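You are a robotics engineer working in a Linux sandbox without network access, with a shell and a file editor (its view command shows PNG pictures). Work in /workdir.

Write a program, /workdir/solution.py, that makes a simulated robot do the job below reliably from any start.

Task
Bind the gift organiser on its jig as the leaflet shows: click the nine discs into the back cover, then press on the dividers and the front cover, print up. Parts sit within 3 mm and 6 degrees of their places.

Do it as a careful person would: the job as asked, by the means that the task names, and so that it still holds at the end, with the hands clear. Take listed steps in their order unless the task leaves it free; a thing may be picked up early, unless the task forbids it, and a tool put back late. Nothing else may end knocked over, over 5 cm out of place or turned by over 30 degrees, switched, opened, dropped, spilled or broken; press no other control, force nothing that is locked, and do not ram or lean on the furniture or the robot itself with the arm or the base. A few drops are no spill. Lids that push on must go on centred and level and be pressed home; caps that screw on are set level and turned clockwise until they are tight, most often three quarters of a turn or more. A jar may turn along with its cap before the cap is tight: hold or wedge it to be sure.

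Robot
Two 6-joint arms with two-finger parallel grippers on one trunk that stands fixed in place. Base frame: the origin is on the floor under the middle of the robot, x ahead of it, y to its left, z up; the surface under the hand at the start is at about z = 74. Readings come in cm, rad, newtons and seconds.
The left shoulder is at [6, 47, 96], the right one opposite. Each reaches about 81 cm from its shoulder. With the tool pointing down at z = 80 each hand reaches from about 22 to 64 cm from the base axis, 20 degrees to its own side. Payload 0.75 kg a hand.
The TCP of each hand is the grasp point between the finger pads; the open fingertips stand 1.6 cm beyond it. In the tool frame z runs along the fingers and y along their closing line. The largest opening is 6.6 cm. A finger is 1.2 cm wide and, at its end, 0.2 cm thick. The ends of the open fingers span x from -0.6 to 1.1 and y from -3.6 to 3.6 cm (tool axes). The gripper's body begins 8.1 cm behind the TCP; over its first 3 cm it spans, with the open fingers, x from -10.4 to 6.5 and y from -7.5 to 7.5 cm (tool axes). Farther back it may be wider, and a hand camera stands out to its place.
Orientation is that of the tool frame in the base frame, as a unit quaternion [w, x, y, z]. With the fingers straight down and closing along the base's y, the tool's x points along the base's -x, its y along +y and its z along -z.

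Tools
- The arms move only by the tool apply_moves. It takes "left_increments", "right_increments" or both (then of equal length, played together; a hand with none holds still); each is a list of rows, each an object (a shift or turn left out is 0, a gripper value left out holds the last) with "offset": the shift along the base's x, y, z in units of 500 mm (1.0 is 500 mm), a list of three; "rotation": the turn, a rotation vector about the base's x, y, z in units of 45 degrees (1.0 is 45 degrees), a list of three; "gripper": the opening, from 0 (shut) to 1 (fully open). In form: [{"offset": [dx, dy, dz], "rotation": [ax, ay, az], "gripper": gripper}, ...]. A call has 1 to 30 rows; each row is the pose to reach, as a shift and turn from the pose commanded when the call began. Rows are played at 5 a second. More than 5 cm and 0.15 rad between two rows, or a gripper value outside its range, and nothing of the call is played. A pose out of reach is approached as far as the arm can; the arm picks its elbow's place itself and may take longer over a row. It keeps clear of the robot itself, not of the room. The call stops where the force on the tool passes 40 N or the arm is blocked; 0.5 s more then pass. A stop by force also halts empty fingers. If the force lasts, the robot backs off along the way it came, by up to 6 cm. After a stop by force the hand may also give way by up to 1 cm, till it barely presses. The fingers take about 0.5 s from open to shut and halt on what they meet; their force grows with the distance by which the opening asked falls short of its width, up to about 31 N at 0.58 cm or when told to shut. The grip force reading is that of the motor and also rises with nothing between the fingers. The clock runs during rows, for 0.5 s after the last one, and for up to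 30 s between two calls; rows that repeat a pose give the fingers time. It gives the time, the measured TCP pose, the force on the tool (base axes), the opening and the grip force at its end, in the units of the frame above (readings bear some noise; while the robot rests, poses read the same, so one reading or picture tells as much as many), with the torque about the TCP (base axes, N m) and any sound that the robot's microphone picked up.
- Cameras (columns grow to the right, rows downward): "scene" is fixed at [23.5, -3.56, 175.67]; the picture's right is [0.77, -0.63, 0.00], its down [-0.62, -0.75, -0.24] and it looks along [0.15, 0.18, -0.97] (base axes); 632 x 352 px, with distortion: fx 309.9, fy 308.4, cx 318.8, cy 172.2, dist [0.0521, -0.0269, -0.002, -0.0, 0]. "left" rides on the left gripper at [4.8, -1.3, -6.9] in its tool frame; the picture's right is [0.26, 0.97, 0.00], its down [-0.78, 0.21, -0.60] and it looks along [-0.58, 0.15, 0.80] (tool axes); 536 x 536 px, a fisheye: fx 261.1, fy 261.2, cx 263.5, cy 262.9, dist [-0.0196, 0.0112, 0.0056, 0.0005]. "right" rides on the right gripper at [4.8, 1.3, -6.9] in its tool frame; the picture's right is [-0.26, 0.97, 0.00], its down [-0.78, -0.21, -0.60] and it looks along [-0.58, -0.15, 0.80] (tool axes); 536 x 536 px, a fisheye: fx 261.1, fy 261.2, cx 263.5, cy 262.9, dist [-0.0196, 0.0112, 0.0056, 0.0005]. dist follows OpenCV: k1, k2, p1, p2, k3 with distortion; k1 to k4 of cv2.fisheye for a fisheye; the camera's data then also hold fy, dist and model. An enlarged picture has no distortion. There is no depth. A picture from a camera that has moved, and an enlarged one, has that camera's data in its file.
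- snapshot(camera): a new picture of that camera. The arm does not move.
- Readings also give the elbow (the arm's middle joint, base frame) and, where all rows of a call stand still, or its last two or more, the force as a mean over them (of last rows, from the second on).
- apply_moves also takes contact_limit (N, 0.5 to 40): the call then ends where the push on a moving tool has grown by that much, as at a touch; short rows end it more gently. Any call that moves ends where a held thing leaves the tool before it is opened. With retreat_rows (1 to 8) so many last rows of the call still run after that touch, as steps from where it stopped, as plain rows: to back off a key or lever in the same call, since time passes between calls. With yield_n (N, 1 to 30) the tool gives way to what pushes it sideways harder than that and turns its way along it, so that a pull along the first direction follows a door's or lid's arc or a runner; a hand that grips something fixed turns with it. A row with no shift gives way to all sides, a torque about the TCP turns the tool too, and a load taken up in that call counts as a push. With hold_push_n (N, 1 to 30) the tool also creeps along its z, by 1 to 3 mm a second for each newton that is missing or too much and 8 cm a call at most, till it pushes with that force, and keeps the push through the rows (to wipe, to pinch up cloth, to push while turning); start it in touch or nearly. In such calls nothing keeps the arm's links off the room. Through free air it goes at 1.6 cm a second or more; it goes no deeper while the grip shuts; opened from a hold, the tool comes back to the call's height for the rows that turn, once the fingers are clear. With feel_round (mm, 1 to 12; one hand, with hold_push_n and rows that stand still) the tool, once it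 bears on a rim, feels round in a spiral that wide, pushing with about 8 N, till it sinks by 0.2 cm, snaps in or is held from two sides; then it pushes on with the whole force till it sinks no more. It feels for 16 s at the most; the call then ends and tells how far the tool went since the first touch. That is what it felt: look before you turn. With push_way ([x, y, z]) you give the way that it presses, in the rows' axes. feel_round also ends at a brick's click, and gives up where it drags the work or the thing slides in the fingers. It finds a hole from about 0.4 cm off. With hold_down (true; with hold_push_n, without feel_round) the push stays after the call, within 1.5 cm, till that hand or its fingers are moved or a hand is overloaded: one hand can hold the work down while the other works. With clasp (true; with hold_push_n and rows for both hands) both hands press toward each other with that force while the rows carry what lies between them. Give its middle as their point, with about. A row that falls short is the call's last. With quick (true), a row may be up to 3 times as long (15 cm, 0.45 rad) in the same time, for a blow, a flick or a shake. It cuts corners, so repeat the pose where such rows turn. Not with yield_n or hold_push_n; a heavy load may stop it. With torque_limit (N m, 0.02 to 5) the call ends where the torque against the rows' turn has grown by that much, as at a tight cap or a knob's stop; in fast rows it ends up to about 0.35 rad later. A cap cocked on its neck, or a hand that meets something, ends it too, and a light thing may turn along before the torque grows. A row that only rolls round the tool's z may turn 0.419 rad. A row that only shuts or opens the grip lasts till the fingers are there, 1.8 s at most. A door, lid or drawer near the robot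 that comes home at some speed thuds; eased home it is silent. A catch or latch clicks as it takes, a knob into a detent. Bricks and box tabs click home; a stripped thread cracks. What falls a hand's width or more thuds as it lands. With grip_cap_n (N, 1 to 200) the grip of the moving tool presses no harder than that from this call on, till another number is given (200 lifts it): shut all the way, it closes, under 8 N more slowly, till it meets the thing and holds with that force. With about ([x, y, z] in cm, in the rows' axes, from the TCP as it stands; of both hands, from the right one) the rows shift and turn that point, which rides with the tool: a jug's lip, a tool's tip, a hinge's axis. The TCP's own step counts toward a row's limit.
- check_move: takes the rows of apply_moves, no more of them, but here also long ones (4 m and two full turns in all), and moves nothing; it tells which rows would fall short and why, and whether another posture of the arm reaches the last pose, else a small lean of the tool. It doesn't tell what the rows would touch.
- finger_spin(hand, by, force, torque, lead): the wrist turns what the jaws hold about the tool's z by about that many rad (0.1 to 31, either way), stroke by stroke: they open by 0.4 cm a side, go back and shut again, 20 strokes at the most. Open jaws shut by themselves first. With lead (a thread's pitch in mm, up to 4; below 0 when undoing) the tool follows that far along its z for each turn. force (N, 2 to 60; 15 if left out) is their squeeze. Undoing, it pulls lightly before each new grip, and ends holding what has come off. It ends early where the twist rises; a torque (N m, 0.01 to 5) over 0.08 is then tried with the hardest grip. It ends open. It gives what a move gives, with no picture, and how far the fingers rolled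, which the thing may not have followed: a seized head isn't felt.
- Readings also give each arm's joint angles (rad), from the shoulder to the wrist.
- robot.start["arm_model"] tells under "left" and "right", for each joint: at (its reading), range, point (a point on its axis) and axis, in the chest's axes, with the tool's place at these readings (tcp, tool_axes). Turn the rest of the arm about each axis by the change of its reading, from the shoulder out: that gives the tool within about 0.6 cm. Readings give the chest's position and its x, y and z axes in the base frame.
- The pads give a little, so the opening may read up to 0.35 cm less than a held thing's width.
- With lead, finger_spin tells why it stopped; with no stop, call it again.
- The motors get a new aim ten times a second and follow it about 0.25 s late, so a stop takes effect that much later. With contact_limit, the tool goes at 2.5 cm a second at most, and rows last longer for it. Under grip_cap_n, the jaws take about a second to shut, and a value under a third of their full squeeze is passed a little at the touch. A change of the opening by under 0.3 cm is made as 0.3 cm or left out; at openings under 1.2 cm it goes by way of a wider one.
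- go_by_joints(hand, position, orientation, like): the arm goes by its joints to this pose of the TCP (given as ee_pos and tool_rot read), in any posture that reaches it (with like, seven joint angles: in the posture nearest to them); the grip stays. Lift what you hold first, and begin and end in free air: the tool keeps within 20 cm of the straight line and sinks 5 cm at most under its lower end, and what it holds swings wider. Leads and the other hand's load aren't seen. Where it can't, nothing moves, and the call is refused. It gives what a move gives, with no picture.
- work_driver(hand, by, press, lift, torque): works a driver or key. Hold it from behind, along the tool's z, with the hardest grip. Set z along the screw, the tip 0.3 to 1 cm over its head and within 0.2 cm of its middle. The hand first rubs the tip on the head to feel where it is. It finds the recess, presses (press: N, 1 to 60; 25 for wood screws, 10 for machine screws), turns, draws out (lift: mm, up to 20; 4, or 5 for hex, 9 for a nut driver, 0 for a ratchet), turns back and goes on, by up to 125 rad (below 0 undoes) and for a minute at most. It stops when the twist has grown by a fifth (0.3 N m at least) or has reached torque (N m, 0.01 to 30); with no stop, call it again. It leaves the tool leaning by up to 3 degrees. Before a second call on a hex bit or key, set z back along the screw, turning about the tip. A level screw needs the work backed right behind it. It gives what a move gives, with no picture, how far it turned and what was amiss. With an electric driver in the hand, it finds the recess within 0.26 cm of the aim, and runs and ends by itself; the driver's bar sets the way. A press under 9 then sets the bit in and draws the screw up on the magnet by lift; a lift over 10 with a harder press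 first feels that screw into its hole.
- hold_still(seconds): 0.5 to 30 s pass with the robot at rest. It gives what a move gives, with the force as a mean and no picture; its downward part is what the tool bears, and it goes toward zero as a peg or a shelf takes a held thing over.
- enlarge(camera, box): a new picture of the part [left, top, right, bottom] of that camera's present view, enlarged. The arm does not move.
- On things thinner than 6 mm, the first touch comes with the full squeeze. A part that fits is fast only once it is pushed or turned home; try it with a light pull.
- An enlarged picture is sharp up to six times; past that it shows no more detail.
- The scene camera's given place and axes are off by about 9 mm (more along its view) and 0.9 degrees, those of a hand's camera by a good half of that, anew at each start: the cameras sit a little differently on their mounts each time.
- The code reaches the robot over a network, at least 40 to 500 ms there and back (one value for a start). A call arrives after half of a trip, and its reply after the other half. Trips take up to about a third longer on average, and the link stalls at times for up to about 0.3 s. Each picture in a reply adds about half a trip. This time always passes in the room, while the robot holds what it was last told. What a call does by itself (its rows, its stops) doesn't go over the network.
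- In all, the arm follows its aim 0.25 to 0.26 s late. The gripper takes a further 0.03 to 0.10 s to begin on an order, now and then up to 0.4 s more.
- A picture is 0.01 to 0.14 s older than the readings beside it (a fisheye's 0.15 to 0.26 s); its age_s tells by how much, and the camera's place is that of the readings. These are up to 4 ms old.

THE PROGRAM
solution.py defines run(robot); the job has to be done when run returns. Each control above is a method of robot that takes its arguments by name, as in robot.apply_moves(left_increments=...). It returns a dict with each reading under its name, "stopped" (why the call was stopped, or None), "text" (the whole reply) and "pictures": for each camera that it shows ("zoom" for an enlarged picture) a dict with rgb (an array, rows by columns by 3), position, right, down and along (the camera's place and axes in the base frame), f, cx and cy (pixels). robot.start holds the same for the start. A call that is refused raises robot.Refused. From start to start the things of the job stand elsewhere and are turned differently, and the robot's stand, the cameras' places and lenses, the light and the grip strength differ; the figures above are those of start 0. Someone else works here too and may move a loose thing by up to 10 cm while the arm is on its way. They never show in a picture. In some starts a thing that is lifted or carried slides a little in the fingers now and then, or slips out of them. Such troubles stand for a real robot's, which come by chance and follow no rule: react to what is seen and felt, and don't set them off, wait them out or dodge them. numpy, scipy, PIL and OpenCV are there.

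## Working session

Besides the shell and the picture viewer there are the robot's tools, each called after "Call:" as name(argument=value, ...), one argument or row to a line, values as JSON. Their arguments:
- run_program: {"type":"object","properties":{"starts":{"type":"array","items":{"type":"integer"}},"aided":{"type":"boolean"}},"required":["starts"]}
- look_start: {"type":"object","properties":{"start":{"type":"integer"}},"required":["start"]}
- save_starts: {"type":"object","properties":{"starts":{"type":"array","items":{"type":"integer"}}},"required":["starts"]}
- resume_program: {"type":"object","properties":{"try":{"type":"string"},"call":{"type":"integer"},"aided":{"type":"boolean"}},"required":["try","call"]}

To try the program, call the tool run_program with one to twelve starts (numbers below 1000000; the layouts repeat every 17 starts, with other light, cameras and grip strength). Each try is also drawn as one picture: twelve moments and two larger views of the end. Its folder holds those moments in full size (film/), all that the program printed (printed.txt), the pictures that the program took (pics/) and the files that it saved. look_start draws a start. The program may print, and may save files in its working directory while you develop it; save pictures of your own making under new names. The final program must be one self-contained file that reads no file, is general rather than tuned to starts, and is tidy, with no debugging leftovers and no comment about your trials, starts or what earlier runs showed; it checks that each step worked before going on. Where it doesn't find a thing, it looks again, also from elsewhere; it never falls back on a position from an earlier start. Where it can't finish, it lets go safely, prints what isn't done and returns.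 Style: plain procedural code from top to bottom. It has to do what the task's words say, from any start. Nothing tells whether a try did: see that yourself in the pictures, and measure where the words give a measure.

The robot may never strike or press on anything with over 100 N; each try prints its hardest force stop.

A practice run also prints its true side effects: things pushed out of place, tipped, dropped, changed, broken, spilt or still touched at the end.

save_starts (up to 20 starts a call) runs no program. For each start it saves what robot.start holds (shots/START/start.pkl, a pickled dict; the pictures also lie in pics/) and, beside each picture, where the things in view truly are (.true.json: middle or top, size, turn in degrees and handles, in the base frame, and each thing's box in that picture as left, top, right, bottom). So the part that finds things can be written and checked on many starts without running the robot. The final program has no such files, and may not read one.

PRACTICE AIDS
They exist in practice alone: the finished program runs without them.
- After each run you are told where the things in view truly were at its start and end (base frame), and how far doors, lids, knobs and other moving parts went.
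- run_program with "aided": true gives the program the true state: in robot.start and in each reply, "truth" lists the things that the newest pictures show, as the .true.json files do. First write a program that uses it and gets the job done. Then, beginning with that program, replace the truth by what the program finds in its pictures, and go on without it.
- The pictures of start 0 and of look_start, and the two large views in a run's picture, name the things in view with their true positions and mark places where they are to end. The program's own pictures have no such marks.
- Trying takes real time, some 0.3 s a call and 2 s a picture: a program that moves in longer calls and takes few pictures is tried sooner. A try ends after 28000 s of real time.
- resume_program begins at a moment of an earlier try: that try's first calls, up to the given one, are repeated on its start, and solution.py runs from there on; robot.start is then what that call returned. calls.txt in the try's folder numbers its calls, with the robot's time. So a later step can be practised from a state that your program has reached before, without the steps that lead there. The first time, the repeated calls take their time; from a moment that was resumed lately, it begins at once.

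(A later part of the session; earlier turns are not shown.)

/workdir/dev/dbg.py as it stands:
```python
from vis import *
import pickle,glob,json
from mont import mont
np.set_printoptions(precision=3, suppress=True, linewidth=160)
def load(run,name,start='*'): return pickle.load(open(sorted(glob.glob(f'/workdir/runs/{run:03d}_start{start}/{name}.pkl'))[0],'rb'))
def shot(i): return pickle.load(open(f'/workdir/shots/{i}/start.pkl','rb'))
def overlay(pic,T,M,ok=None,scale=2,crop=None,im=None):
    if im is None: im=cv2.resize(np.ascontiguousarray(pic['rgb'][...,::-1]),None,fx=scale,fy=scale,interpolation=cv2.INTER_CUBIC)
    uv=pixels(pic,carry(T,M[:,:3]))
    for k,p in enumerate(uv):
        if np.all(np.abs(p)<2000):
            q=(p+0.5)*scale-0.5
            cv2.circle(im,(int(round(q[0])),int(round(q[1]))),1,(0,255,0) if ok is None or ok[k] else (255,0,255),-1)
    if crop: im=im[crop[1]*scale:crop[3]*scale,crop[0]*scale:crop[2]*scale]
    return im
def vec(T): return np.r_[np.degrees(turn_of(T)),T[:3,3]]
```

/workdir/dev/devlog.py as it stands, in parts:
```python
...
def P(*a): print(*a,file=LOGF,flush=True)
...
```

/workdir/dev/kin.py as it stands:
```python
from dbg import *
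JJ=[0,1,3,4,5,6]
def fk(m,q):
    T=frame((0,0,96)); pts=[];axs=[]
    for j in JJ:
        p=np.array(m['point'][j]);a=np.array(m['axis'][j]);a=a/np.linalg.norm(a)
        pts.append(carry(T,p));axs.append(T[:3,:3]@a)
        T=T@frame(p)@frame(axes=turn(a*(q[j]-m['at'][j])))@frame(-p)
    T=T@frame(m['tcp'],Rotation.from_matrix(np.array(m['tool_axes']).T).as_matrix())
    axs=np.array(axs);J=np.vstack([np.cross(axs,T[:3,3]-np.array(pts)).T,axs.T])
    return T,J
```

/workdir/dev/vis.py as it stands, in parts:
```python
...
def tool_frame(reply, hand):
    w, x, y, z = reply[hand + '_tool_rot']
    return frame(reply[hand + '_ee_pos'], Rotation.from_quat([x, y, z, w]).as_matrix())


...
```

```bash
cd /workdir/dev
cat > an2.py <<'E'
from kin import *
from scipy.optimize import least_squares
for st in (8,3):
    L,am=load(9,'calls',st); m=am['left']; L=[l for l in L if l[0]=='left']
    for seg in (L[:71],L[71:]):
        Q=[];A=[];Tc=None
        for h,steps,r in seg:
            q=np.array(r['left_joint angles']); T,J=fk(m,q); Tm=tool_frame(r,h)
            # refine q with the tcp reading
            e=np.r_[Tm[:3,3]-T[:3,3]]; W=np.vstack([J[:3]/0.025,np.eye(6)/0.0005]); dq=np.linalg.lstsq(W,np.r_[e/0.025,np.zeros(6)],rcond=None)[0]
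            Q.append(q[JJ]+dq); A.append(np.linalg.solve(J,steps[-1]))
        Q=np.array(Q)*1e3; A=np.array(A)*1e3; A[0]=0; Cm=np.cumsum(A,0)
        print('start',st,Tm[:3,3])
        for j in range(6):
            def sim(x):
                d,b,k=x; q=Q[:-1,j]-Q[0,j]; lag=Cm[1:,j]+b-q
                mv=np.sign(lag)*np.maximum(np.abs(lag)-d,0); mv=mv+k*(lag-mv)
                return q+mv-(Q[1:,j]-Q[0,j])
            s=min((least_squares(sim,[d0,0,0.05]) for d0 in (2,6,15)),key=lambda s:s.cost)
            lag=Cm[:,j]+s.x[1]-(Q[:,j]-Q[0,j])
            print(' ',j,'d,b,creep',s.x.round(2),'rms',s.fun.std().round(2),'lag range',np.percentile(lag,[2,10,90,98]).round(1))
        if st==8 and seg[0] is L[0]:
            for i in range(1,45): print(i,' '.join('%6.1f %6.1f |'%(Cm[i,j],Q[i,j]-Q[0,j]) for j in range(6)))
E
python3 an2.py
```

```text
start 8 [32.63 18.31 84.86]
  0 d,b,creep [3.24 3.16 0.06] rms 1.0 lag range [-4.5 -3.3  3.2  5.3]
  1 d,b,creep [20.05  6.66  0.03] rms 1.62 lag range [-20.4 -15.9  16.3  21.8]
  2 d,b,creep [ 7.51 -1.94  0.16] rms 2.39 lag range [-10.3  -7.7   6.6  10.4]
  3 d,b,creep [2.79 2.31 0.1 ] rms 1.73 lag range [-6.1 -2.9  3.2  4.4]
  4 d,b,creep [5.46 0.31 0.2 ] rms 2.62 lag range [-8.6 -6.   5.6  8.2]
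  5 d,b,creep [ 5.53 -6.5   0.22] rms 2.7 lag range [-9.4 -6.5  5.2  8. ]
1    0.0    0.1 |    0.0    0.3 |    0.0   -1.4 |    0.0    0.0 |    0.0   -1.7 |    0.0   -0.0 |
2   -4.4    0.1 |  -32.4    1.1 |  -27.9  -32.5 |    9.0    9.0 |   17.8   10.3 |    5.0   -2.0 |
3    5.0    7.1 |    9.7   -0.1 |   18.8   16.1 |    9.6    9.1 |  -23.7  -31.9 |   15.0    5.0 |
4    5.0    7.2 |    9.7    0.2 |   18.8   16.5 |    9.6    9.1 |  -23.7  -31.7 |   15.0    5.0 |
5   -8.4    0.2 |   24.2   15.2 |  -23.7  -16.8 |   10.9    9.1 |    0.8   -6.9 |   -6.7   -2.0 |
6   -0.7    0.1 |  -26.8   -0.2 |  -28.4  -27.6 |    5.0    9.0 |    5.7    3.3 |    5.9   -2.0 |
7   -0.7    0.0 |  -26.8   -1.7 |  -28.4  -28.6 |    5.0    9.0 |    5.7    5.1 |    5.9   -2.0 |
8   -1.6    0.5 |   58.4   41.8 |    9.0    7.1 |    5.7    7.2 |    3.1    1.2 |    8.4   -2.0 |
9   -1.7    0.3 |   -2.1   17.1 |   -8.2   -2.4 |    1.5    9.1 |  -13.4   -8.6 |   -0.5   -9.0 |
10   -1.7    0.3 |   -2.1   16.6 |   -8.2   -2.9 |    1.5    9.1 |  -13.4   -8.8 |   -0.5   -9.0 |
11    5.1    3.1 |   44.7   28.9 |  -25.6  -15.2 |    2.1    9.1 |   -9.1   -9.1 |    2.2   -9.0 |
12   -1.5    3.2 |   20.3   29.4 |   -7.9  -13.5 |   -4.1   -1.9 |   -1.1   -5.8 |  -10.1  -13.0 |
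13   -1.5    3.1 |   20.3   29.0 |   -7.9  -11.9 |   -4.1   -1.9 |   -1.1   -5.9 |  -10.1  -13.0 |
14    4.4    3.1 |   38.2   29.0 |  -29.3  -20.6 |    7.5    7.0 |  -16.7  -13.7 |   -4.0  -14.0 |
15   -3.8    1.0 |   23.1   29.1 |  -11.0  -20.5 |   -4.1   -2.0 |  -16.9  -15.7 |   -2.4  -14.0 |
16   -3.8    0.3 |   23.1   29.2 |  -11.0  -20.2 |   -4.1   -1.9 |  -16.9  -15.5 |   -2.4  -14.0 |
17   -3.2    0.3 |    6.9   28.9 |  -18.1  -19.2 |   -3.0   -1.9 |   -0.1   -2.1 |   -7.2  -14.0 |
18    5.7    3.3 |   19.3   28.1 |  -33.8  -28.5 |    2.9    7.1 |    6.8    3.3 |   -1.3  -13.0 |
19    5.7    3.4 |   19.3   27.8 |  -33.8  -29.1 |    2.9    7.2 |    6.8    5.0 |   -1.3  -13.0 |
20    5.8    6.9 |   25.4   28.1 |  -23.3  -27.6 |    2.8    7.0 |    8.6    5.2 |   10.8   -2.0 |
21    2.5    7.1 |   25.3   27.8 |  -20.2  -26.0 |    4.1    7.0 |   -6.3    1.1 |    3.8   -2.0 |
22    2.5    7.1 |   25.3   27.8 |  -20.2  -25.9 |    4.1    7.0 |   -6.3    0.1 |    3.8   -2.0 |
23    2.1    6.8 |   38.4   27.9 |  -29.3  -26.0 |    3.4    6.9 |    2.9    0.0 |    7.5   -2.0 |
24   -3.5    3.2 |   36.4   28.0 |  -10.4  -19.0 |    6.1    7.1 |  -11.1   -7.0 |    7.5   -0.0 |
25   -3.5    2.9 |   36.4   27.9 |  -10.4  -17.1 |    6.1    7.0 |  -11.1   -9.0 |    7.5    0.0 |
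26    3.5    4.9 |   35.2   28.0 |  -21.3  -17.0 |   -2.5   -3.0 |    0.6   -4.0 |    6.6    0.0 |
27   -1.5    5.2 |   26.7   29.1 |  -22.1  -18.7 |    6.0    5.1 |  -13.2   -6.9 |    3.4   -2.0 |
28   -1.5    5.1 |   26.7   29.3 |  -22.1  -20.4 |    6.0    5.0 |  -13.2   -6.7 |    3.4   -2.0 |
29    1.3    5.0 |   11.4   28.2 |  -15.9  -20.6 |   -4.9   -3.0 |   -0.4   -1.8 |   -0.2   -2.0 |
30    3.8    5.0 |   12.5   28.0 |  -13.2  -20.8 |   -4.3   -3.0 |   -7.8   -1.9 |   -1.5   -7.0 |
31    3.8    5.0 |   12.5   27.9 |  -13.2  -20.8 |   -4.3   -3.0 |   -7.8   -1.8 |   -1.5   -7.0 |
32    6.0    7.0 |   28.3   27.8 |  -28.7  -20.9 |   -3.7   -3.0 |    5.5   -1.8 |   -7.0  -11.0 |
33   -4.2    0.2 |   16.0   27.6 |  -17.9  -21.8 |    1.9    5.1 |    3.3   -1.7 |    1.0  -11.0 |
34   -4.2    0.1 |   16.0   27.6 |  -17.9  -22.1 |    1.9    5.1 |    3.3    0.1 |    1.0  -11.0 |
35   -2.2    0.3 |   21.7   27.8 |  -10.2  -21.8 |    3.2    4.1 |    7.3    8.2 |   -3.6  -11.0 |
36    1.0    1.3 |   29.9   26.0 |   -9.3  -15.1 |   -5.7   -2.9 |   -7.6   -6.0 |    9.7    5.0 |
37    1.0    1.8 |   29.9   26.1 |   -9.3  -14.7 |   -5.7   -4.7 |   -7.6   -6.8 |    9.7    5.0 |
38   -5.1    3.0 |   40.3   29.1 |  -23.5  -21.8 |    6.7    4.0 |  -18.3   -8.9 |   -3.5   -0.0 |
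39   -4.6    1.7 |   32.7   29.2 |  -28.2  -23.8 |    4.3    4.3 |    6.8    3.1 |   -9.1   -9.0 |
40   -4.6    1.7 |   32.7   29.4 |  -28.2  -25.4 |    4.3    4.3 |    6.8    3.2 |   -9.1   -9.0 |
41   -3.1    1.6 |   22.3   29.3 |  -22.3  -25.6 |    0.6    4.2 |    3.4    5.1 |    4.3   -6.0 |
42   -1.1    1.6 |   18.9   29.3 |  -12.7  -25.6 |    5.3    4.2 |   -5.0    5.1 |   -2.6   -6.0 |
43   -1.1    1.6 |   18.9   29.0 |  -12.7  -23.8 |    5.3    4.3 |   -5.0    3.1 |   -2.6   -6.0 |
44    4.4    7.4 |   20.3   29.0 |  -27.8  -23.9 |    5.2    4.2 |    0.5    3.1 |    2.5   -0.0 |
start 8 [48.05 18.97 84.37]
  0 d,b,creep [ 5.2  -2.1   0.29] rms 1.22 lag range [-5.9 -2.6  2.9  4.9]
  1 d,b,creep [21.29 15.92  0.02] rms 1.15 lag range [-21.1  -9.5  21.1  22.4]
  2 d,b,creep [ 9.74 -4.03  0.27] rms 2.61 lag range [-10.3  -8.9   8.3  10.7]
  3 d,b,creep [ 4.61 -0.84  0.29] rms 1.71 lag range [-4.9 -3.8  4.   5.4]
  4 d,b,creep [4.63 4.31 0.19] rms 3.1 lag range [-7.6 -5.8  6.  10.2]
  5 d,b,creep [ 5.42 -0.29  0.24] rms 2.11 lag range [-6.1 -5.7  3.9  8.7]
start 3 [32.51 18.31 84.96]
  0 d,b,creep [3.61 1.02 0.2 ] rms 1.05 lag range [-4.5 -2.4  2.8  5. ]
  1 d,b,creep [24.4  15.75  0.04] rms 1.86 lag range [-22.6 -13.9  24.2  25.4]
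  2 d,b,creep [ 7.85 11.9   0.2 ] rms 2.46 lag range [-10.9  -8.    7.7  10.5]
  3 d,b,creep [1.95 3.19 0.12] rms 1.94 lag range [-5.  -3.7  3.4  4.6]
  4 d,b,creep [4.31 1.22 0.08] rms 2.31 lag range [-10.2  -4.5   5.    6.6]
  5 d,b,creep [ 3.56 -7.11  0.38] rms 3.05 lag range [-7.1 -4.1  4.   7.7]
start 3 [47.86 19.02 84.49]
  0 d,b,creep [ 3.29 -0.36  0.06] rms 0.9 lag range [-4.  -3.6  3.4  5. ]
  1 d,b,creep [26.62 11.26  0.06] rms 1.33 lag range [-22.1 -11.   22.9  25.1]
  2 d,b,creep [12.26  6.87  0.25] rms 3.29 lag range [-15.8  -9.6   8.6  11.1]
  3 d,b,creep [4.87 0.83 0.34] rms 1.84 lag range [-6.  -3.7  4.3  6.4]
  4 d,b,creep [ 5.25 -5.06  0.22] rms 2.71 lag range [-8.7 -6.4  5.   7.9]
  5 d,b,creep [ 4.9  -2.23  0.21] rms 2.33 lag range [-6.1 -4.9  5.   9. ]
```

```bash
cd /workdir/dev; echo ------; cat vis.py
```

```text
------
import numpy as np
import cv2
from scipy.spatial.transform import Rotation


# ---------------------------------------------------------------- geometry

def turn(vector):
    return Rotation.from_rotvec(np.asarray(vector, float)).as_matrix()


def turn_of(matrix):
    return Rotation.from_matrix(matrix[:3, :3]).as_rotvec()


def rx(degrees):
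    return turn([np.radians(degrees), 0, 0])


def ry(degrees):
    return turn([0, np.radians(degrees), 0])


def rz(degrees):
    return turn([0, 0, np.radians(degrees)])


def frame(place=(0, 0, 0), axes=None):
    T = np.eye(4)
    T[:3, 3] = place
    if axes is not None:
        T[:3, :3] = axes
    return T


def inv(T):
    return frame(-T[:3, :3].T @ T[:3, 3], T[:3, :3].T)


def carry(T, points):
    return np.asarray(points, float) @ T[:3, :3].T + T[:3, 3]


def camera_frame(pic):
    axes = np.column_stack([pic['right'], pic['down'], pic['along']])
    return frame(pic['position'], Rotation.from_matrix(axes).as_matrix())


def tool_frame(reply, hand):
    w, x, y, z = reply[hand + '_tool_rot']
    return frame(reply[hand + '_ee_pos'], Rotation.from_quat([x, y, z, w]).as_matrix())


def pixels(pic, points):
    """Pixels of points given in the camera's own axes."""
    x, y, z = points[..., 0], points[..., 1], points[..., 2]
    model = pic.get('model')
    if model == 'fisheye':
        k = pic['dist']
        r = np.maximum(np.hypot(x, y), 1e-9)
        a = np.arctan2(r, z)
        a2 = a * a
        s = a * (1 + a2 * (k[0] + a2 * (k[1] + a2 * (k[2] + a2 * k[3])))) / r
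        s = np.where(a < 1.3, s, 1e3)
        x, y = x * s, y * s
    else:
        z = np.maximum(z, 1e-3)
        x, y = x / z, y / z
        if pic.get('dist') is not None:
            k1, k2, p1, p2, k3 = pic['dist']
            r2 = np.minimum(x * x + y * y, 2.0)
            s = 1 + r2 * (k1 + r2 * (k2 + r2 * k3))
            x, y = (x * s + 2 * p1 * x * y + p2 * (r2 + 2 * x * x),
                    y * s + p1 * (r2 + 2 * y * y) + 2 * p2 * x * y)
    return np.stack([pic['cx'] + pic['f'] * x, pic['cy'] + pic.get('fy', pic['f']) * y], -1)


def in_view(pic, uv, margin=2):
    h, w = pic['rgb'].shape[:2]
    ok = (uv[..., 0] > margin) & (uv[..., 0] < w - 1 - margin) & (uv[..., 1] > margin) & (uv[..., 1] < h - 1 - margin)
    if pic.get('model') == 'fisheye':
        ok &= np.hypot(uv[..., 0] - pic['cx'], uv[..., 1] - pic['cy']) < 1.06 * pic['f'] - margin
    return ok


def colours(pic, uv):
    if 'float' not in pic:
        pic['float'] = np.asarray(pic['rgb'], np.float32)
    flat = uv.reshape(-1, uv.shape[-2], 2).astype(np.float32)
    out = cv2.remap(pic['float'], flat, None, cv2.INTER_LINEAR, borderMode=cv2.BORDER_REPLICATE)
    return out.reshape(uv.shape[:-1] + (3,))


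# ---------------------------------------------------------------- fitting outlines to a picture

BRIGHT = (0.58, 0.58, 0.58)
ANY = (0, 0, 0)


def edge(a, b, side, contrast=BRIGHT, step=0.25):
    """Rows of point, direction, side and the change of colour expected toward that side."""
    a, b = np.asarray(a, float), np.asarray(b, float)
    length = np.linalg.norm(b - a)
    n = max(1, int(round(length / step)))
    points = a + np.outer((np.arange(n) + 0.5) / n, b - a)
    return np.hstack([points, np.tile(np.r_[(b - a) / length, side, contrast], (n, 1))])


def edge_profiles(pic, T, model, reach):
    """For each model point: its pixel, the outline's normal there, and the edge strength along that normal."""
    P = carry(T, model[:, :3])
    uv = pixels(pic, P)
    along = pixels(pic, P + 0.01 * model[:, 3:6] @ T[:3, :3].T) - uv
    along /= np.maximum(np.linalg.norm(along, axis=1, keepdims=True), 1e-9)
    normal = along[:, ::-1] * [1, -1]
    side = pixels(pic, P + 0.01 * model[:, 6:9] @ T[:3, :3].T) - uv
    normal *= np.where((side * normal).sum(1) < 0, -1, 1)[:, None]
    s = np.arange(-2 * int(reach) - 4, 2 * int(reach) + 5) / 2
    grid = uv[:, None] + s[None, :, None] * normal[:, None]
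    profile = sum(colours(pic, grid + k * along[:, None]) for k in (-1.5, -0.5, 0.5, 1.5)) / 4
    change = (profile[:, 4:] + profile[:, 3:-1] - profile[:, 1:-3] - profile[:, :-4]) / 2
    strength = np.where(model[:, 9:12].any(1)[:, None], np.einsum('nsc,nc->ns', change, model[:, 9:12]),
                        np.linalg.norm(change, axis=2))
    strength = np.where(in_view(pic, grid[:, 2:-2]), strength, 0)
    if 'hidden' in pic:
        at = np.clip(np.round(grid[:, 2:-2]).astype(int), 0, np.array(pic['hidden'].shape[::-1]) - 1)
        strength = np.where(pic['hidden'][at[..., 1], at[..., 0]], 0, strength)
    return uv, normal, s[2:-2], strength


def find_edges(pic, T, model, reach, least=12):
    uv, normal, s, strength = edge_profiles(pic, T, model, reach)
    mid = strength[:, 1:-1]
    peak = (mid >= strength[:, :-2]) & (mid > strength[:, 2:]) & (strength[:, :-2] > 0) & (strength[:, 2:] > 0)
    score = np.where(peak & (mid > least), np.sqrt(np.maximum(mid, 0)) * np.exp(-(s[1:-1] / reach) ** 2), 0)
    i, n = score.argmax(1) + 1, np.arange(len(model))
    a, b, c = strength[n, i - 1], strength[n, i], strength[n, i + 1]
    shift = s[i] + 0.25 * (a - c) / np.minimum(a - 2 * b + c, -1e-6)
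    weight = np.where(score.max(1) > 0, np.clip(b / 50, 0.2, 1), 0)
    return uv, normal, np.where(weight > 0, shift, 0), weight


def fit_outline(views, model, T0, spread, reaches, pivot=(0, 0, 0), start=None):
    """Refine a thing's pose T so that its outline meets the edges in views, a list of (picture, camera from world).

    spread: how far T0 may be off (degrees about, then cm along, the thing's axes at pivot). Returns the pose and,
    for each view and point, whether an edge lies on it."""
    P = frame(pivot)
    sigma = np.r_[np.radians(spread[:3]), spread[3:]]
    T = T0 if start is None else start
    for reach in reaches:
        M = model(T) if callable(model) else model
        D = inv(T0 @ P) @ T @ P
        x = np.r_[turn_of(D), D[:3, 3]]
        rows, shifts, weights = [], [], []
        for pic, C in views:
            uv, normal, shift, weight = find_edges(pic, C @ T, M, reach)
            J = np.empty((len(M), 6))
            for k, d in enumerate(np.eye(6) * 1e-4):
                nudged = C @ T @ P @ frame(d[3:], turn(d[:3])) @ inv(P)
                J[:, k] = ((pixels(pic, carry(nudged, M[:, :3])) - uv) * normal).sum(1) / 1e-4
            rows.append(np.where(weight[:, None] > 0, J, 0))
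            shifts.append(shift)
            weights.append(weight)
        J, shift, weight = np.vstack(rows), np.concatenate(shifts), np.concatenate(weights)
        d = np.zeros(6)
        for width in np.geomspace(reach, max(reach / 6, 0.5), 8):
            w = weight / (1 + ((shift - J @ d) / width) ** 2) ** 2 / max(width, 1.0) ** 2
            d = np.linalg.solve(J.T @ (w[:, None] * J) + np.diag(sigma ** -2.0), J.T @ (w * shift) - x / sigma ** 2)
        T = T @ P @ frame(d[3:], turn(d[:3])) @ inv(P)
    return T, ((weight > 0) & (np.abs(shift - J @ d) < 1.0)).reshape(len(views), -1)


def best_shift(pic, T, model, shifts, gap=2.0):
    """The shift of the model (in its own axes) at which its outline shows the most contrast, and that contrast."""
    _, normal, _, _ = edge_profiles(pic, T, model, 1)
    signed = model[:, 9:12].any(1)
    scores = []
    for part in np.array_split(shifts, 1 + len(shifts) * len(model) // 200000):
        uv = pixels(pic, carry(T, model[None, :, :3] + part[:, None]))
        change = colours(pic, uv + gap * normal) - colours(pic, uv - gap * normal)
        strength = np.where(signed, np.einsum('snc,nc->sn', change, model[:, 9:12]), np.linalg.norm(change, axis=2))
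        scores.append(np.where(in_view(pic, uv), np.tanh(strength / 50), 0).mean(1))
    scores = np.concatenate(scores)
    return shifts[scores.argmax()], scores.max()


def lattice(*axes):
    return np.stack(np.meshgrid(*axes, indexing='ij'), -1).reshape(-1, len(axes))


def span(half, step):
    n = int(round(half / step))
    return np.arange(-n, n + 1) * step


# ---------------------------------------------------------------- the fingers

def finger_outline(width):
    parts = []
    for s in (-1, 1):
        front, back = np.array([0.82, s * (width / 2 + 0.166), 1.6]), np.array([-0.157, s * width / 2, 1.6])
        up_front, up_back = np.array([0.204, s * 0.419, -1]), np.array([-0.348, s * 0.091, -1])
        parts += [edge(back + [0.15, 0, 0], back + [0.85, 0, 0], (0, 0, 1), step=0.07),
                  edge(front + 0.2 * up_front, front + 2.2 * up_front, (0, 0, 1), step=0.14),
                  edge(back + 0.2 * up_back, back + 2.7 * up_back, (0, 0, 1), step=0.16)]
    return np.vstack(parts)


def fit_fingers(pic, nominal, width):
    """Where the tool truly is in the camera's axes, from the outline of its open fingers."""
    model = finger_outline(width)
    shift, _ = best_shift(pic, nominal, model, lattice(span(1.5, 0.15), span(1.35, 0.15), span(1.5, 0.3)), gap=3)
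    T, on = fit_outline([(pic, np.eye(4))], model, nominal, [0.15, 0.15, 0.15, 0.6, 0.6, 0.6], [6, 4, 3, 2],
                        pivot=inv(nominal)[:3, 3], start=nominal @ frame(shift))
    return T, on.mean()


# ---------------------------------------------------------------- the jig
# Its frame: the origin in the middle pocket, on the wood; x along the spine, y away from the cover, z up.

PITCH = 2.54
RED = (1, 0, 0)
GREEN = (0, 1, 0)
WOOD = (0.8, 0, -0.3)
SPINE = -0.45


def jig_outline():
    parts = [edge((-13.4, 2.74, 0), (13.4, 2.74, 0), (0, -1, 0), WOOD, 0.6)]
    for k in range(-4, 5):
        x = k * PITCH
        parts.append(edge((x - 0.25, 1.6, 0), (x + 0.25, 1.6, 0), (0, 1, 0), RED, 0.17))
        for s in (-1, 1):
            parts.append(edge((x + s * 0.395, -0.2, 0), (x + s * 0.395, 1.45, 0), (s, 0, 0), RED, 0.27))
            parts.append(edge((x + s * 0.14, -1.19, 0.12), (x + s * 0.3, -1.19, 0.12), (0, 1, 0), RED))
        if k < 4:
            parts.append(edge((x + 0.6, SPINE, 0.12), (x + 1.94, SPINE, 0.12), (0, 1, 0), GREEN, 0.45))
    for s in (-1, 1):
        parts.append(edge((s * 13.69, 2.4, 0), (s * 13.69, -4, 0), (-s, 0, 0), WOOD, 0.45))
        parts.append(edge((s * 12.09, -1, 0.1), (s * 12.09, -19, 0.1), (s, 0, 0), GREEN, 0.6))
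    return np.vstack(parts)


# ---------------------------------------------------------------- discs and their holder
# A disc's frame has x along its axis. The holder's has its origin on its top, and x along the discs' axes.

RADIUS = 1.6
HALF_THICK = 0.35
BLUE = (0, 0, 1)
SEATS = [np.array([7.0 * i, 5.2 * j, 0.7]) for j in (-1, 0, 1) for i in (-1, 0, 1)]


def disc_outline(centre, eye, lowest, contrast, step=0.2):
    """The outline of an upright disc as seen from eye, without what lies under the height lowest."""
    rounding = 0.25
    ray = (centre - eye) / np.linalg.norm(centre - eye)
    e1 = np.cross(ray, [1, 0, 0])
    e1 /= np.linalg.norm(e1)
    angles = np.linspace(0, 2 * np.pi, 240)[:, None]
    out = np.cos(angles) * e1 + np.sin(angles) * np.cross(ray, e1)
    for _ in range(3):
        radial = out * [0, 1, 1]
        radial /= np.maximum(np.linalg.norm(radial, axis=1, keepdims=True), 1e-9)
        P = centre + (RADIUS - rounding) * radial + (HALF_THICK - rounding) * np.sign(out) * [1, 0, 0] + rounding * out
        rays = (P - eye) / np.linalg.norm(P - eye, axis=1, keepdims=True)
        out = out - (out * rays).sum(1, keepdims=True) * rays
        out /= np.linalg.norm(out, axis=1, keepdims=True)
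    flat = np.diff(P, axis=0)
    flat -= np.outer(flat @ ray, ray)
    way = np.r_[0, np.cumsum(np.linalg.norm(flat, axis=1))]
    at = np.arange(step / 2, way[-1], step)
    P, out = (np.column_stack([np.interp(at, way, a[:, k]) for k in range(3)]) for a in (P, out))
    along = np.cross(out, P - eye)
    along /= np.linalg.norm(along, axis=1, keepdims=True)
    return np.hstack([P, along, out, np.tile(contrast, (len(P), 1))])[P[:, 2] > lowest]


def holder_outline(eye, seats, step=0.5):
    parts = [disc_outline(SEATS[k], eye, 0.2, BLUE, step / 2) for k in seats]
    corners = np.array([[10, 8, 0], [-10, 8, 0], [-10, -8, 0], [10, -8, 0], [10, 8, 0]], float)
    for a, b in zip(corners[:-1], corners[1:]):
        inward = np.cross([0, 0, 1], b - a) / np.linalg.norm(b - a)
        side_shows = (eye - a) @ inward < 0
        parts.append(edge(a, b, inward, BRIGHT if side_shows else (0.8, 0, -0.6), step))
    return np.vstack(parts)
```

```bash
cd /workdir/dev; cat mot.py; echo ------; cat devlog.py; echo ------; cat e2.py; echo -----; cat dbg.py; echo ----; cat kin.py; echo ----; cat mont.py; ls -la . ../runs
```

```text
# ---------------------------------------------------------------- moving the arms

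HANDS = ('left', 'right')
DOWN = np.diag([-1.0, 1.0, -1.0])
JOINTS = [0, 1, 3, 4, 5, 6]
SLACK = np.array([0.004, 0.015, 0.011, 0.006, 0.009, 0.008])
state = {}


def tool(hand):
    """The tool's pose as the arm reads it."""
    return tool_frame(state['reply'], hand)


def joints(hand):
    return np.array(state['reply'][hand + '_joint angles'])[JOINTS]


def jacobian(hand):
    arm = state['robot'].start['arm_model'][hand]
    T, points, axes = np.eye(4), [], []
    for j, angle in zip(JOINTS, joints(hand)):
        point, axis = np.array(arm['point'][j]), np.array(arm['axis'][j])
        points.append(carry(T, point))
        axes.append(T[:3, :3] @ axis)
        T = T @ frame(point, turn(axis * (angle - arm['at'][j]))) @ frame(-point)
    return np.vstack([np.cross(axes, carry(T, arm['tcp']) - np.array(points)).T, np.array(axes).T])


def gap(T, goal):
    """The shift and turn that lead from T to goal."""
    return np.r_[goal[:3, 3] - T[:3, 3], turn_of(goal[:3, :3] @ T[:3, :3].T)]


def play(hand, steps, grip=None, **options):
    """Play rows of shift (cm) and turn (rad), and keep count of how far each joint trails its command."""
    rows = [{'offset': (s[:3] / 50).tolist(), 'rotation': (s[3:] / (np.pi / 4)).tolist()} for s in np.array(steps, float)]
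    if grip is not None:
        rows[0]['gripper'] = float(np.clip(grip / 6.6, 0, 1))
    before, J = joints(hand), jacobian(hand)
    reply = state['robot'].apply_moves(**{hand + '_increments': rows}, **options)
    state['reply'] = reply
    moved = joints(hand) - before
    asked = np.linalg.solve((J + jacobian(hand)) / 2, steps[-1])
    trail = np.clip(state['trail'][hand] + asked - moved, -SLACK, SLACK)
    state['trail'][hand] = np.where(np.abs(moved) > 0.004, np.sign(moved) * SLACK, trail)
    if reply['stopped']:
        state['trail'][hand] = np.zeros(6)
    LOG(hand, steps, grip, options, reply)
    return reply


def shift(hand, step, pace=3.5, rest=0, **options):
    """One straight move by a shift and turn, eased at both ends; pace is the mean length of a row."""
    step = np.r_[step, np.zeros(6 - len(step))]
    n = int(max(1, np.ceil(np.linalg.norm(step[:3]) / pace), np.ceil(np.linalg.norm(step[3:]) / 0.11)))
    if n + rest > 30:
        shift(hand, step / 2, pace, 0, **options)
        return shift(hand, step / 2, pace, rest, **options)
    t = np.arange(1, n + 1) / n
    t -= 0.25 * np.sin(2 * np.pi * t) / (2 * np.pi)
    return play(hand, np.outer(np.r_[t, np.ones(rest)], step), **options)


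def go(hand, goal, **options):
    """Move straight to a pose, with enough extra for the joints to break loose from their friction."""
    step = gap(tool(hand), goal)
    J = jacobian(hand)
    turns = np.linalg.solve(J, step)
    needed = np.abs(turns) * np.maximum(np.linalg.norm(J[:3], axis=0), 8) > 0.025
    extra = np.where(needed, np.sign(turns) * SLACK - state['trail'][hand], -turns)
    return shift(hand, step + J @ extra, **options)


def settle(hand, goal, within=(0.05, 0.05, 0.1), tries=6):
    """Creep up to a pose until the reading is within so many cm of it along the tool's axes."""
    for _ in range(tries):
        step = gap(tool(hand), goal)
        if (np.abs(step[:3] @ goal[:3, :3]) < within).all() and np.linalg.norm(step[3:]) < 0.02:
            return True
        go(hand, goal, rest=1)
    return False


def set_grip(hand, width):
    return play(hand, np.zeros((2, 6)), grip=width)


# ---------------------------------------------------------------- looking

def look(hand):
    """A picture from a hand's camera, and the transform from the world to that camera's true axes."""
    pic = state['robot'].snapshot(camera=hand)['pictures'][hand]
    read = camera_frame(pic) @ state['nominal'][hand]
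    truly = frame(read[:3, 3], state['skew'][hand] @ read[:3, :3])
    return pic, state['mount'][hand] @ inv(truly)


def as_read(hand, T):
    """What the arm has to read for the tool to be truly at T."""
    return frame(T[:3, 3], state['skew'][hand].T @ T[:3, :3])


def truly(hand):
    T = tool(hand)
    return frame(T[:3, 3], state['skew'][hand] @ T[:3, :3])


def begin(robot):
    state.update(robot=robot, reply=robot.start, trail={h: np.zeros(6) for h in HANDS},
                 skew={h: np.eye(3) for h in HANDS}, nominal={}, mount={})
------

import pickle
np.set_printoptions(precision=2, suppress=True, linewidth=170)
LOGF=open('log.txt','w'); NCALL=[0]
def P(*a): print(*a,file=LOGF,flush=True)
def LOG(hand,steps,grip,options,r):
    extra=[l for l in r['text'].split('\n') if not l.startswith(('clock','left','right','chest','truth'))]
    P(r['clock'],hand[0],np.array(steps[-1])[:3],len(steps),'' if grip is None else 'g%.1f'%grip,options or '','p',np.array(r[hand+'_ee_pos']),'F',r[hand+'_contact_force'],'w',r[hand+'_width'],r[hand+'_gripper_force'],' | '.join(extra)[:200])
def vec(T): return np.r_[np.degrees(turn_of(T)),T[:3,3]]
def save(name,obj): pickle.dump(obj,open(name+'.pkl','wb'))
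def truth(pat,r=None):
    r=r or state['robot'].snapshot(camera='scene')
    return [t for t in r.get('truth',[]) if pat in t['name']]
def ptruth(pat,r=None):
    for t in truth(pat,r): P('   T',t['name'],t.get('centre'),t.get('yaw'),t.get('tilt'),t.get('foot_top_z'))
def zoom_at(cam,pic,C,p,half):
    u,v=pixels(pic,carry(C,p)); return state['robot'].enlarge(camera=cam,box=[int(u-half),int(v-half),int(u+half),int(v+half)])
CALLS=[]
_LOG=LOG
def LOG(hand,steps,grip,options,r):
    _LOG(hand,steps,grip,options,r); CALLS.append((hand,np.array(steps),{k:v for k,v in r.items() if k not in('pictures','text','truth')}))
------
def calib(hand):
    pic=state['robot'].snapshot(camera=hand)['pictures'][hand]
    state['nominal'][hand]=inv(camera_frame(pic))@tool(hand)
    state['mount'][hand],q=fit_fingers(pic,state['nominal'][hand],6.6); P('mount',vec(inv(state['nominal'][hand])@state['mount'][hand]),q)
def see_jig(hand,J,wide=0.8,yaws=(0,)):
    pic,C=look(hand); M=jig_outline(); best=None
    for a in yaws:
        T=J@frame(axes=rz(a)); s,sc=best_shift(pic,C@T,M,lattice(span(wide,.2),span(wide,.2),span(.5,.5)))
        if best is None or sc>best[0]: best=(sc,T@frame(s))
    T,ok=fit_outline([(pic,C)],M,J,[3,3,3,2,2,2],[5,3,2,2],start=best[1])
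    E=J[:3,:3]@T[:3,:3].T; p=tool(hand)[:3,3]
    state['skew'][hand]=E@state['skew'][hand]
    T=frame(p+E@(T[:3,3]-p),J[:3,:3]); P('jig',vec(T),ok.mean(),'skew',np.degrees(turn_of(state['skew'][hand])))
    return T,pic,C@frame(p,E.T)@frame(-p)
def run(robot):
    begin(robot); h='left'
    calib(h)
    go('right',frame([32,-38,108],DOWN))
    R=rz(-90)@DOWN
    J=frame([39.4,17.75,76.57])
    go(h,frame([39.4,17,88],R),rest=2)
    J,_,_=see_jig(h,J,1.6,span(6,2))
    H=frame([39.3,33.8,75.6],rz(5)); seats=list(range(9))
    for n,dx in enumerate((0,0.1,-0.2)):
        k=seats[0]
        go(h,as_read(h,H@frame(SEATS[k]+[0,0,7],R)),grip=2.2,rest=2)
        pic,C=look(h)
        model=lambda T: holder_outline(inv(C@T)[:3,3],seats)
        s,sc=best_shift(pic,C@H,model(H),lattice(span(1.5,.15),span(1.5,.15),[0]))
        H,ok=fit_outline([(pic,C)],model,H,[1,1,4,2,2,.4],[6,4,3,2],start=H@frame(s))
        P('holder',vec(H),sc,ok.mean()); save('hold%d'%n,(pic,C@H,seats,ok))
        G=H@frame(SEATS[k]+[0,-0.15,1.8],R)
        go(h,as_read(h,frame([0,0,2.2])@G)); settle(h,as_read(h,frame([0,0,2.2])@G),(.15,.1,.3))
        go(h,as_read(h,G),pace=.6); settle(h,as_read(h,G),(.15,.07,.15))
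        set_grip(h,0); seats.pop(0)
        go(h,frame([0,0,5])@tool(h),pace=1.5)
        X=(n-4)*PITCH
        A=lambda z,dx=0: as_read(h,J@frame([X+dx,-0.15,z+1.8],R))
        go(h,A(5)); go(h,A(2.4)); settle(h,A(2.4),(.15,.1,.2))
        J,pic,C=see_jig(h,J); save('held%d'%n,(pic,C,J,state['mount'][h]))
        zoom_at(h,pic,C,carry(truly(h),[0,0,2.5]),70)
        go(h,A(1.9,dx),pace=.4); settle(h,A(1.9,dx),(.15,.03,.15))
        P('at',vec(inv(J)@truly(h)))
        for i in range(9):
            r=shift(h,[0,0,-.4],pace=.2,rest=2); P('at',vec(inv(J)@truly(h)))
            if r['left_contact_force'][2]>26: break
        J2,pic,C=see_jig(h,J); r=zoom_at(h,pic,C,carry(truly(h),[0,0,2.5]),70); ptruth('binding disc',r)
        go(h,frame([0,0,0.3])@tool(h)); set_grip(h,1.5)
        go(h,frame([0,0,5])@tool(h),pace=1.5)
    J2,pic,C=see_jig(h,J); r=zoom_at(h,pic,C,carry(J,[-7.6,0,0]),90); ptruth('binding disc',r)
-----
from vis import *
import pickle,glob,json
from mont import mont
np.set_printoptions(precision=3, suppress=True, linewidth=160)
def load(run,name,start='*'): return pickle.load(open(sorted(glob.glob(f'/workdir/runs/{run:03d}_start{start}/{name}.pkl'))[0],'rb'))
def shot(i): return pickle.load(open(f'/workdir/shots/{i}/start.pkl','rb'))
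def overlay(pic,T,M,ok=None,scale=2,crop=None,im=None):
    if im is None: im=cv2.resize(np.ascontiguousarray(pic['rgb'][...,::-1]),None,fx=scale,fy=scale,interpolation=cv2.INTER_CUBIC)
    uv=pixels(pic,carry(T,M[:,:3]))
    for k,p in enumerate(uv):
        if np.all(np.abs(p)<2000):
            q=(p+0.5)*scale-0.5
            cv2.circle(im,(int(round(q[0])),int(round(q[1]))),1,(0,255,0) if ok is None or ok[k] else (255,0,255),-1)
    if crop: im=im[crop[1]*scale:crop[3]*scale,crop[0]*scale:crop[2]*scale]
    return im
def vec(T): return np.r_[np.degrees(turn_of(T)),T[:3,3]]
----
from dbg import *
JJ=[0,1,3,4,5,6]
def fk(m,q):
    T=frame((0,0,96)); pts=[];axs=[]
    for j in JJ:
        p=np.array(m['point'][j]);a=np.array(m['axis'][j]);a=a/np.linalg.norm(a)
        pts.append(carry(T,p));axs.append(T[:3,:3]@a)
        T=T@frame(p)@frame(axes=turn(a*(q[j]-m['at'][j])))@frame(-p)
    T=T@frame(m['tcp'],Rotation.from_matrix(np.array(m['tool_axes']).T).as_matrix())
    axs=np.array(axs);J=np.vstack([np.cross(axs,T[:3,3]-np.array(pts)).T,axs.T])
    return T,J
----
import sys,cv2,numpy as np,glob
def mont(ims,cols,out='/tmp/a.png',scale=1):
    h=max(i.shape[0] for i in ims); w=max(i.shape[1] for i in ims)
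    rows=(len(ims)+cols-1)//cols
    o=np.zeros((rows*h,cols*w,3),np.uint8)
    for k,i in enumerate(ims): o[(k//cols)*h:(k//cols)*h+i.shape[0],(k%cols)*w:(k%cols)*w+i.shape[1]]=i
    if scale!=1: o=cv2.resize(o,None,fx=scale,fy=scale,interpolation=cv2.INTER_AREA)
    cv2.imwrite(out,o)
if __name__=='__main__':
    cols=int(sys.argv[1]); scale=float(sys.argv[2]); ims=[]
    for f in sys.argv[3:]:
        i=cv2.imread(f); cv2.putText(i,f.split('/')[-1][:-4],(4,18),0,0.6,(255,255,0),2); ims.append(i)
    mont(ims,cols,scale=scale)
.:
total 96
drwxr-xr-x 2 agent agent  4096 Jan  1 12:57 .
drwxr-xr-x 7 agent agent  4096 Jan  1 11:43 ..
-rw-r--r-- 1 agent agent  1010 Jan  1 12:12 an1.py
-rw-r--r-- 1 agent agent  1340 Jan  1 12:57 an2.py
-rw-r--r-- 1 agent agent   921 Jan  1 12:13 dbg.py
-rw-r--r-- 1 agent agent  1282 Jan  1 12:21 devlog.py
-rw-r--r-- 1 agent agent  1076 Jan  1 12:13 e1.py
-rw-r--r-- 1 agent agent  2755 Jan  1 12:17 e2.py
-rw-r--r-- 1 agent agent   527 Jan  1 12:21 e3.py
-rw-r--r-- 1 agent agent   898 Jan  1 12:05 fing.py
-rw-r--r-- 1 agent agent  1727 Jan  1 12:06 fing2.py
-rw-r--r-- 1 agent agent  2554 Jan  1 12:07 fing3.py
-rw-r--r-- 1 agent agent  1365 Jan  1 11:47 geo.py
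-rw-r--r-- 1 agent agent  2458 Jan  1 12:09 jig1.py
-rw-r--r-- 1 agent agent   487 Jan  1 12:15 kin.py
-rw-r--r-- 1 agent agent  2400 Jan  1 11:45 lib0.py
-rw-r--r-- 1 agent agent   679 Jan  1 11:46 mont.py
-rw-r--r-- 1 agent agent  4381 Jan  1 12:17 mot.py
-rw-r--r-- 1 agent agent 12397 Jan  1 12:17 vis.py

../runs:
total 48
drwxr-xr-x 12 agent agent 4096 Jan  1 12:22 .
drwxr-xr-x  7 agent agent 4096 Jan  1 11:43 ..
drwxr-xr-x  4 agent agent 4096 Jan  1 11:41 002_start10
drwxr-xr-x  4 agent agent 4096 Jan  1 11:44 003_start8
drwxr-xr-x  4 agent agent 4096 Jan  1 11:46 004_start8
drwxr-xr-x  4 agent agent 4096 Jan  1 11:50 005_start10
drwxr-xr-x  4 agent agent 4096 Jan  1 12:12 006_start8
drwxr-xr-x  4 agent agent 4096 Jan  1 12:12 006_start9
drwxr-xr-x  4 agent agent 4096 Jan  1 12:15 007_start8
drwxr-xr-x  4 agent agent 4096 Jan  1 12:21 008_start8
drwxr-xr-x  4 agent agent 4096 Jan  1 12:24 009_start3
drwxr-xr-x  4 agent agent 4096 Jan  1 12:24 009_start8
```

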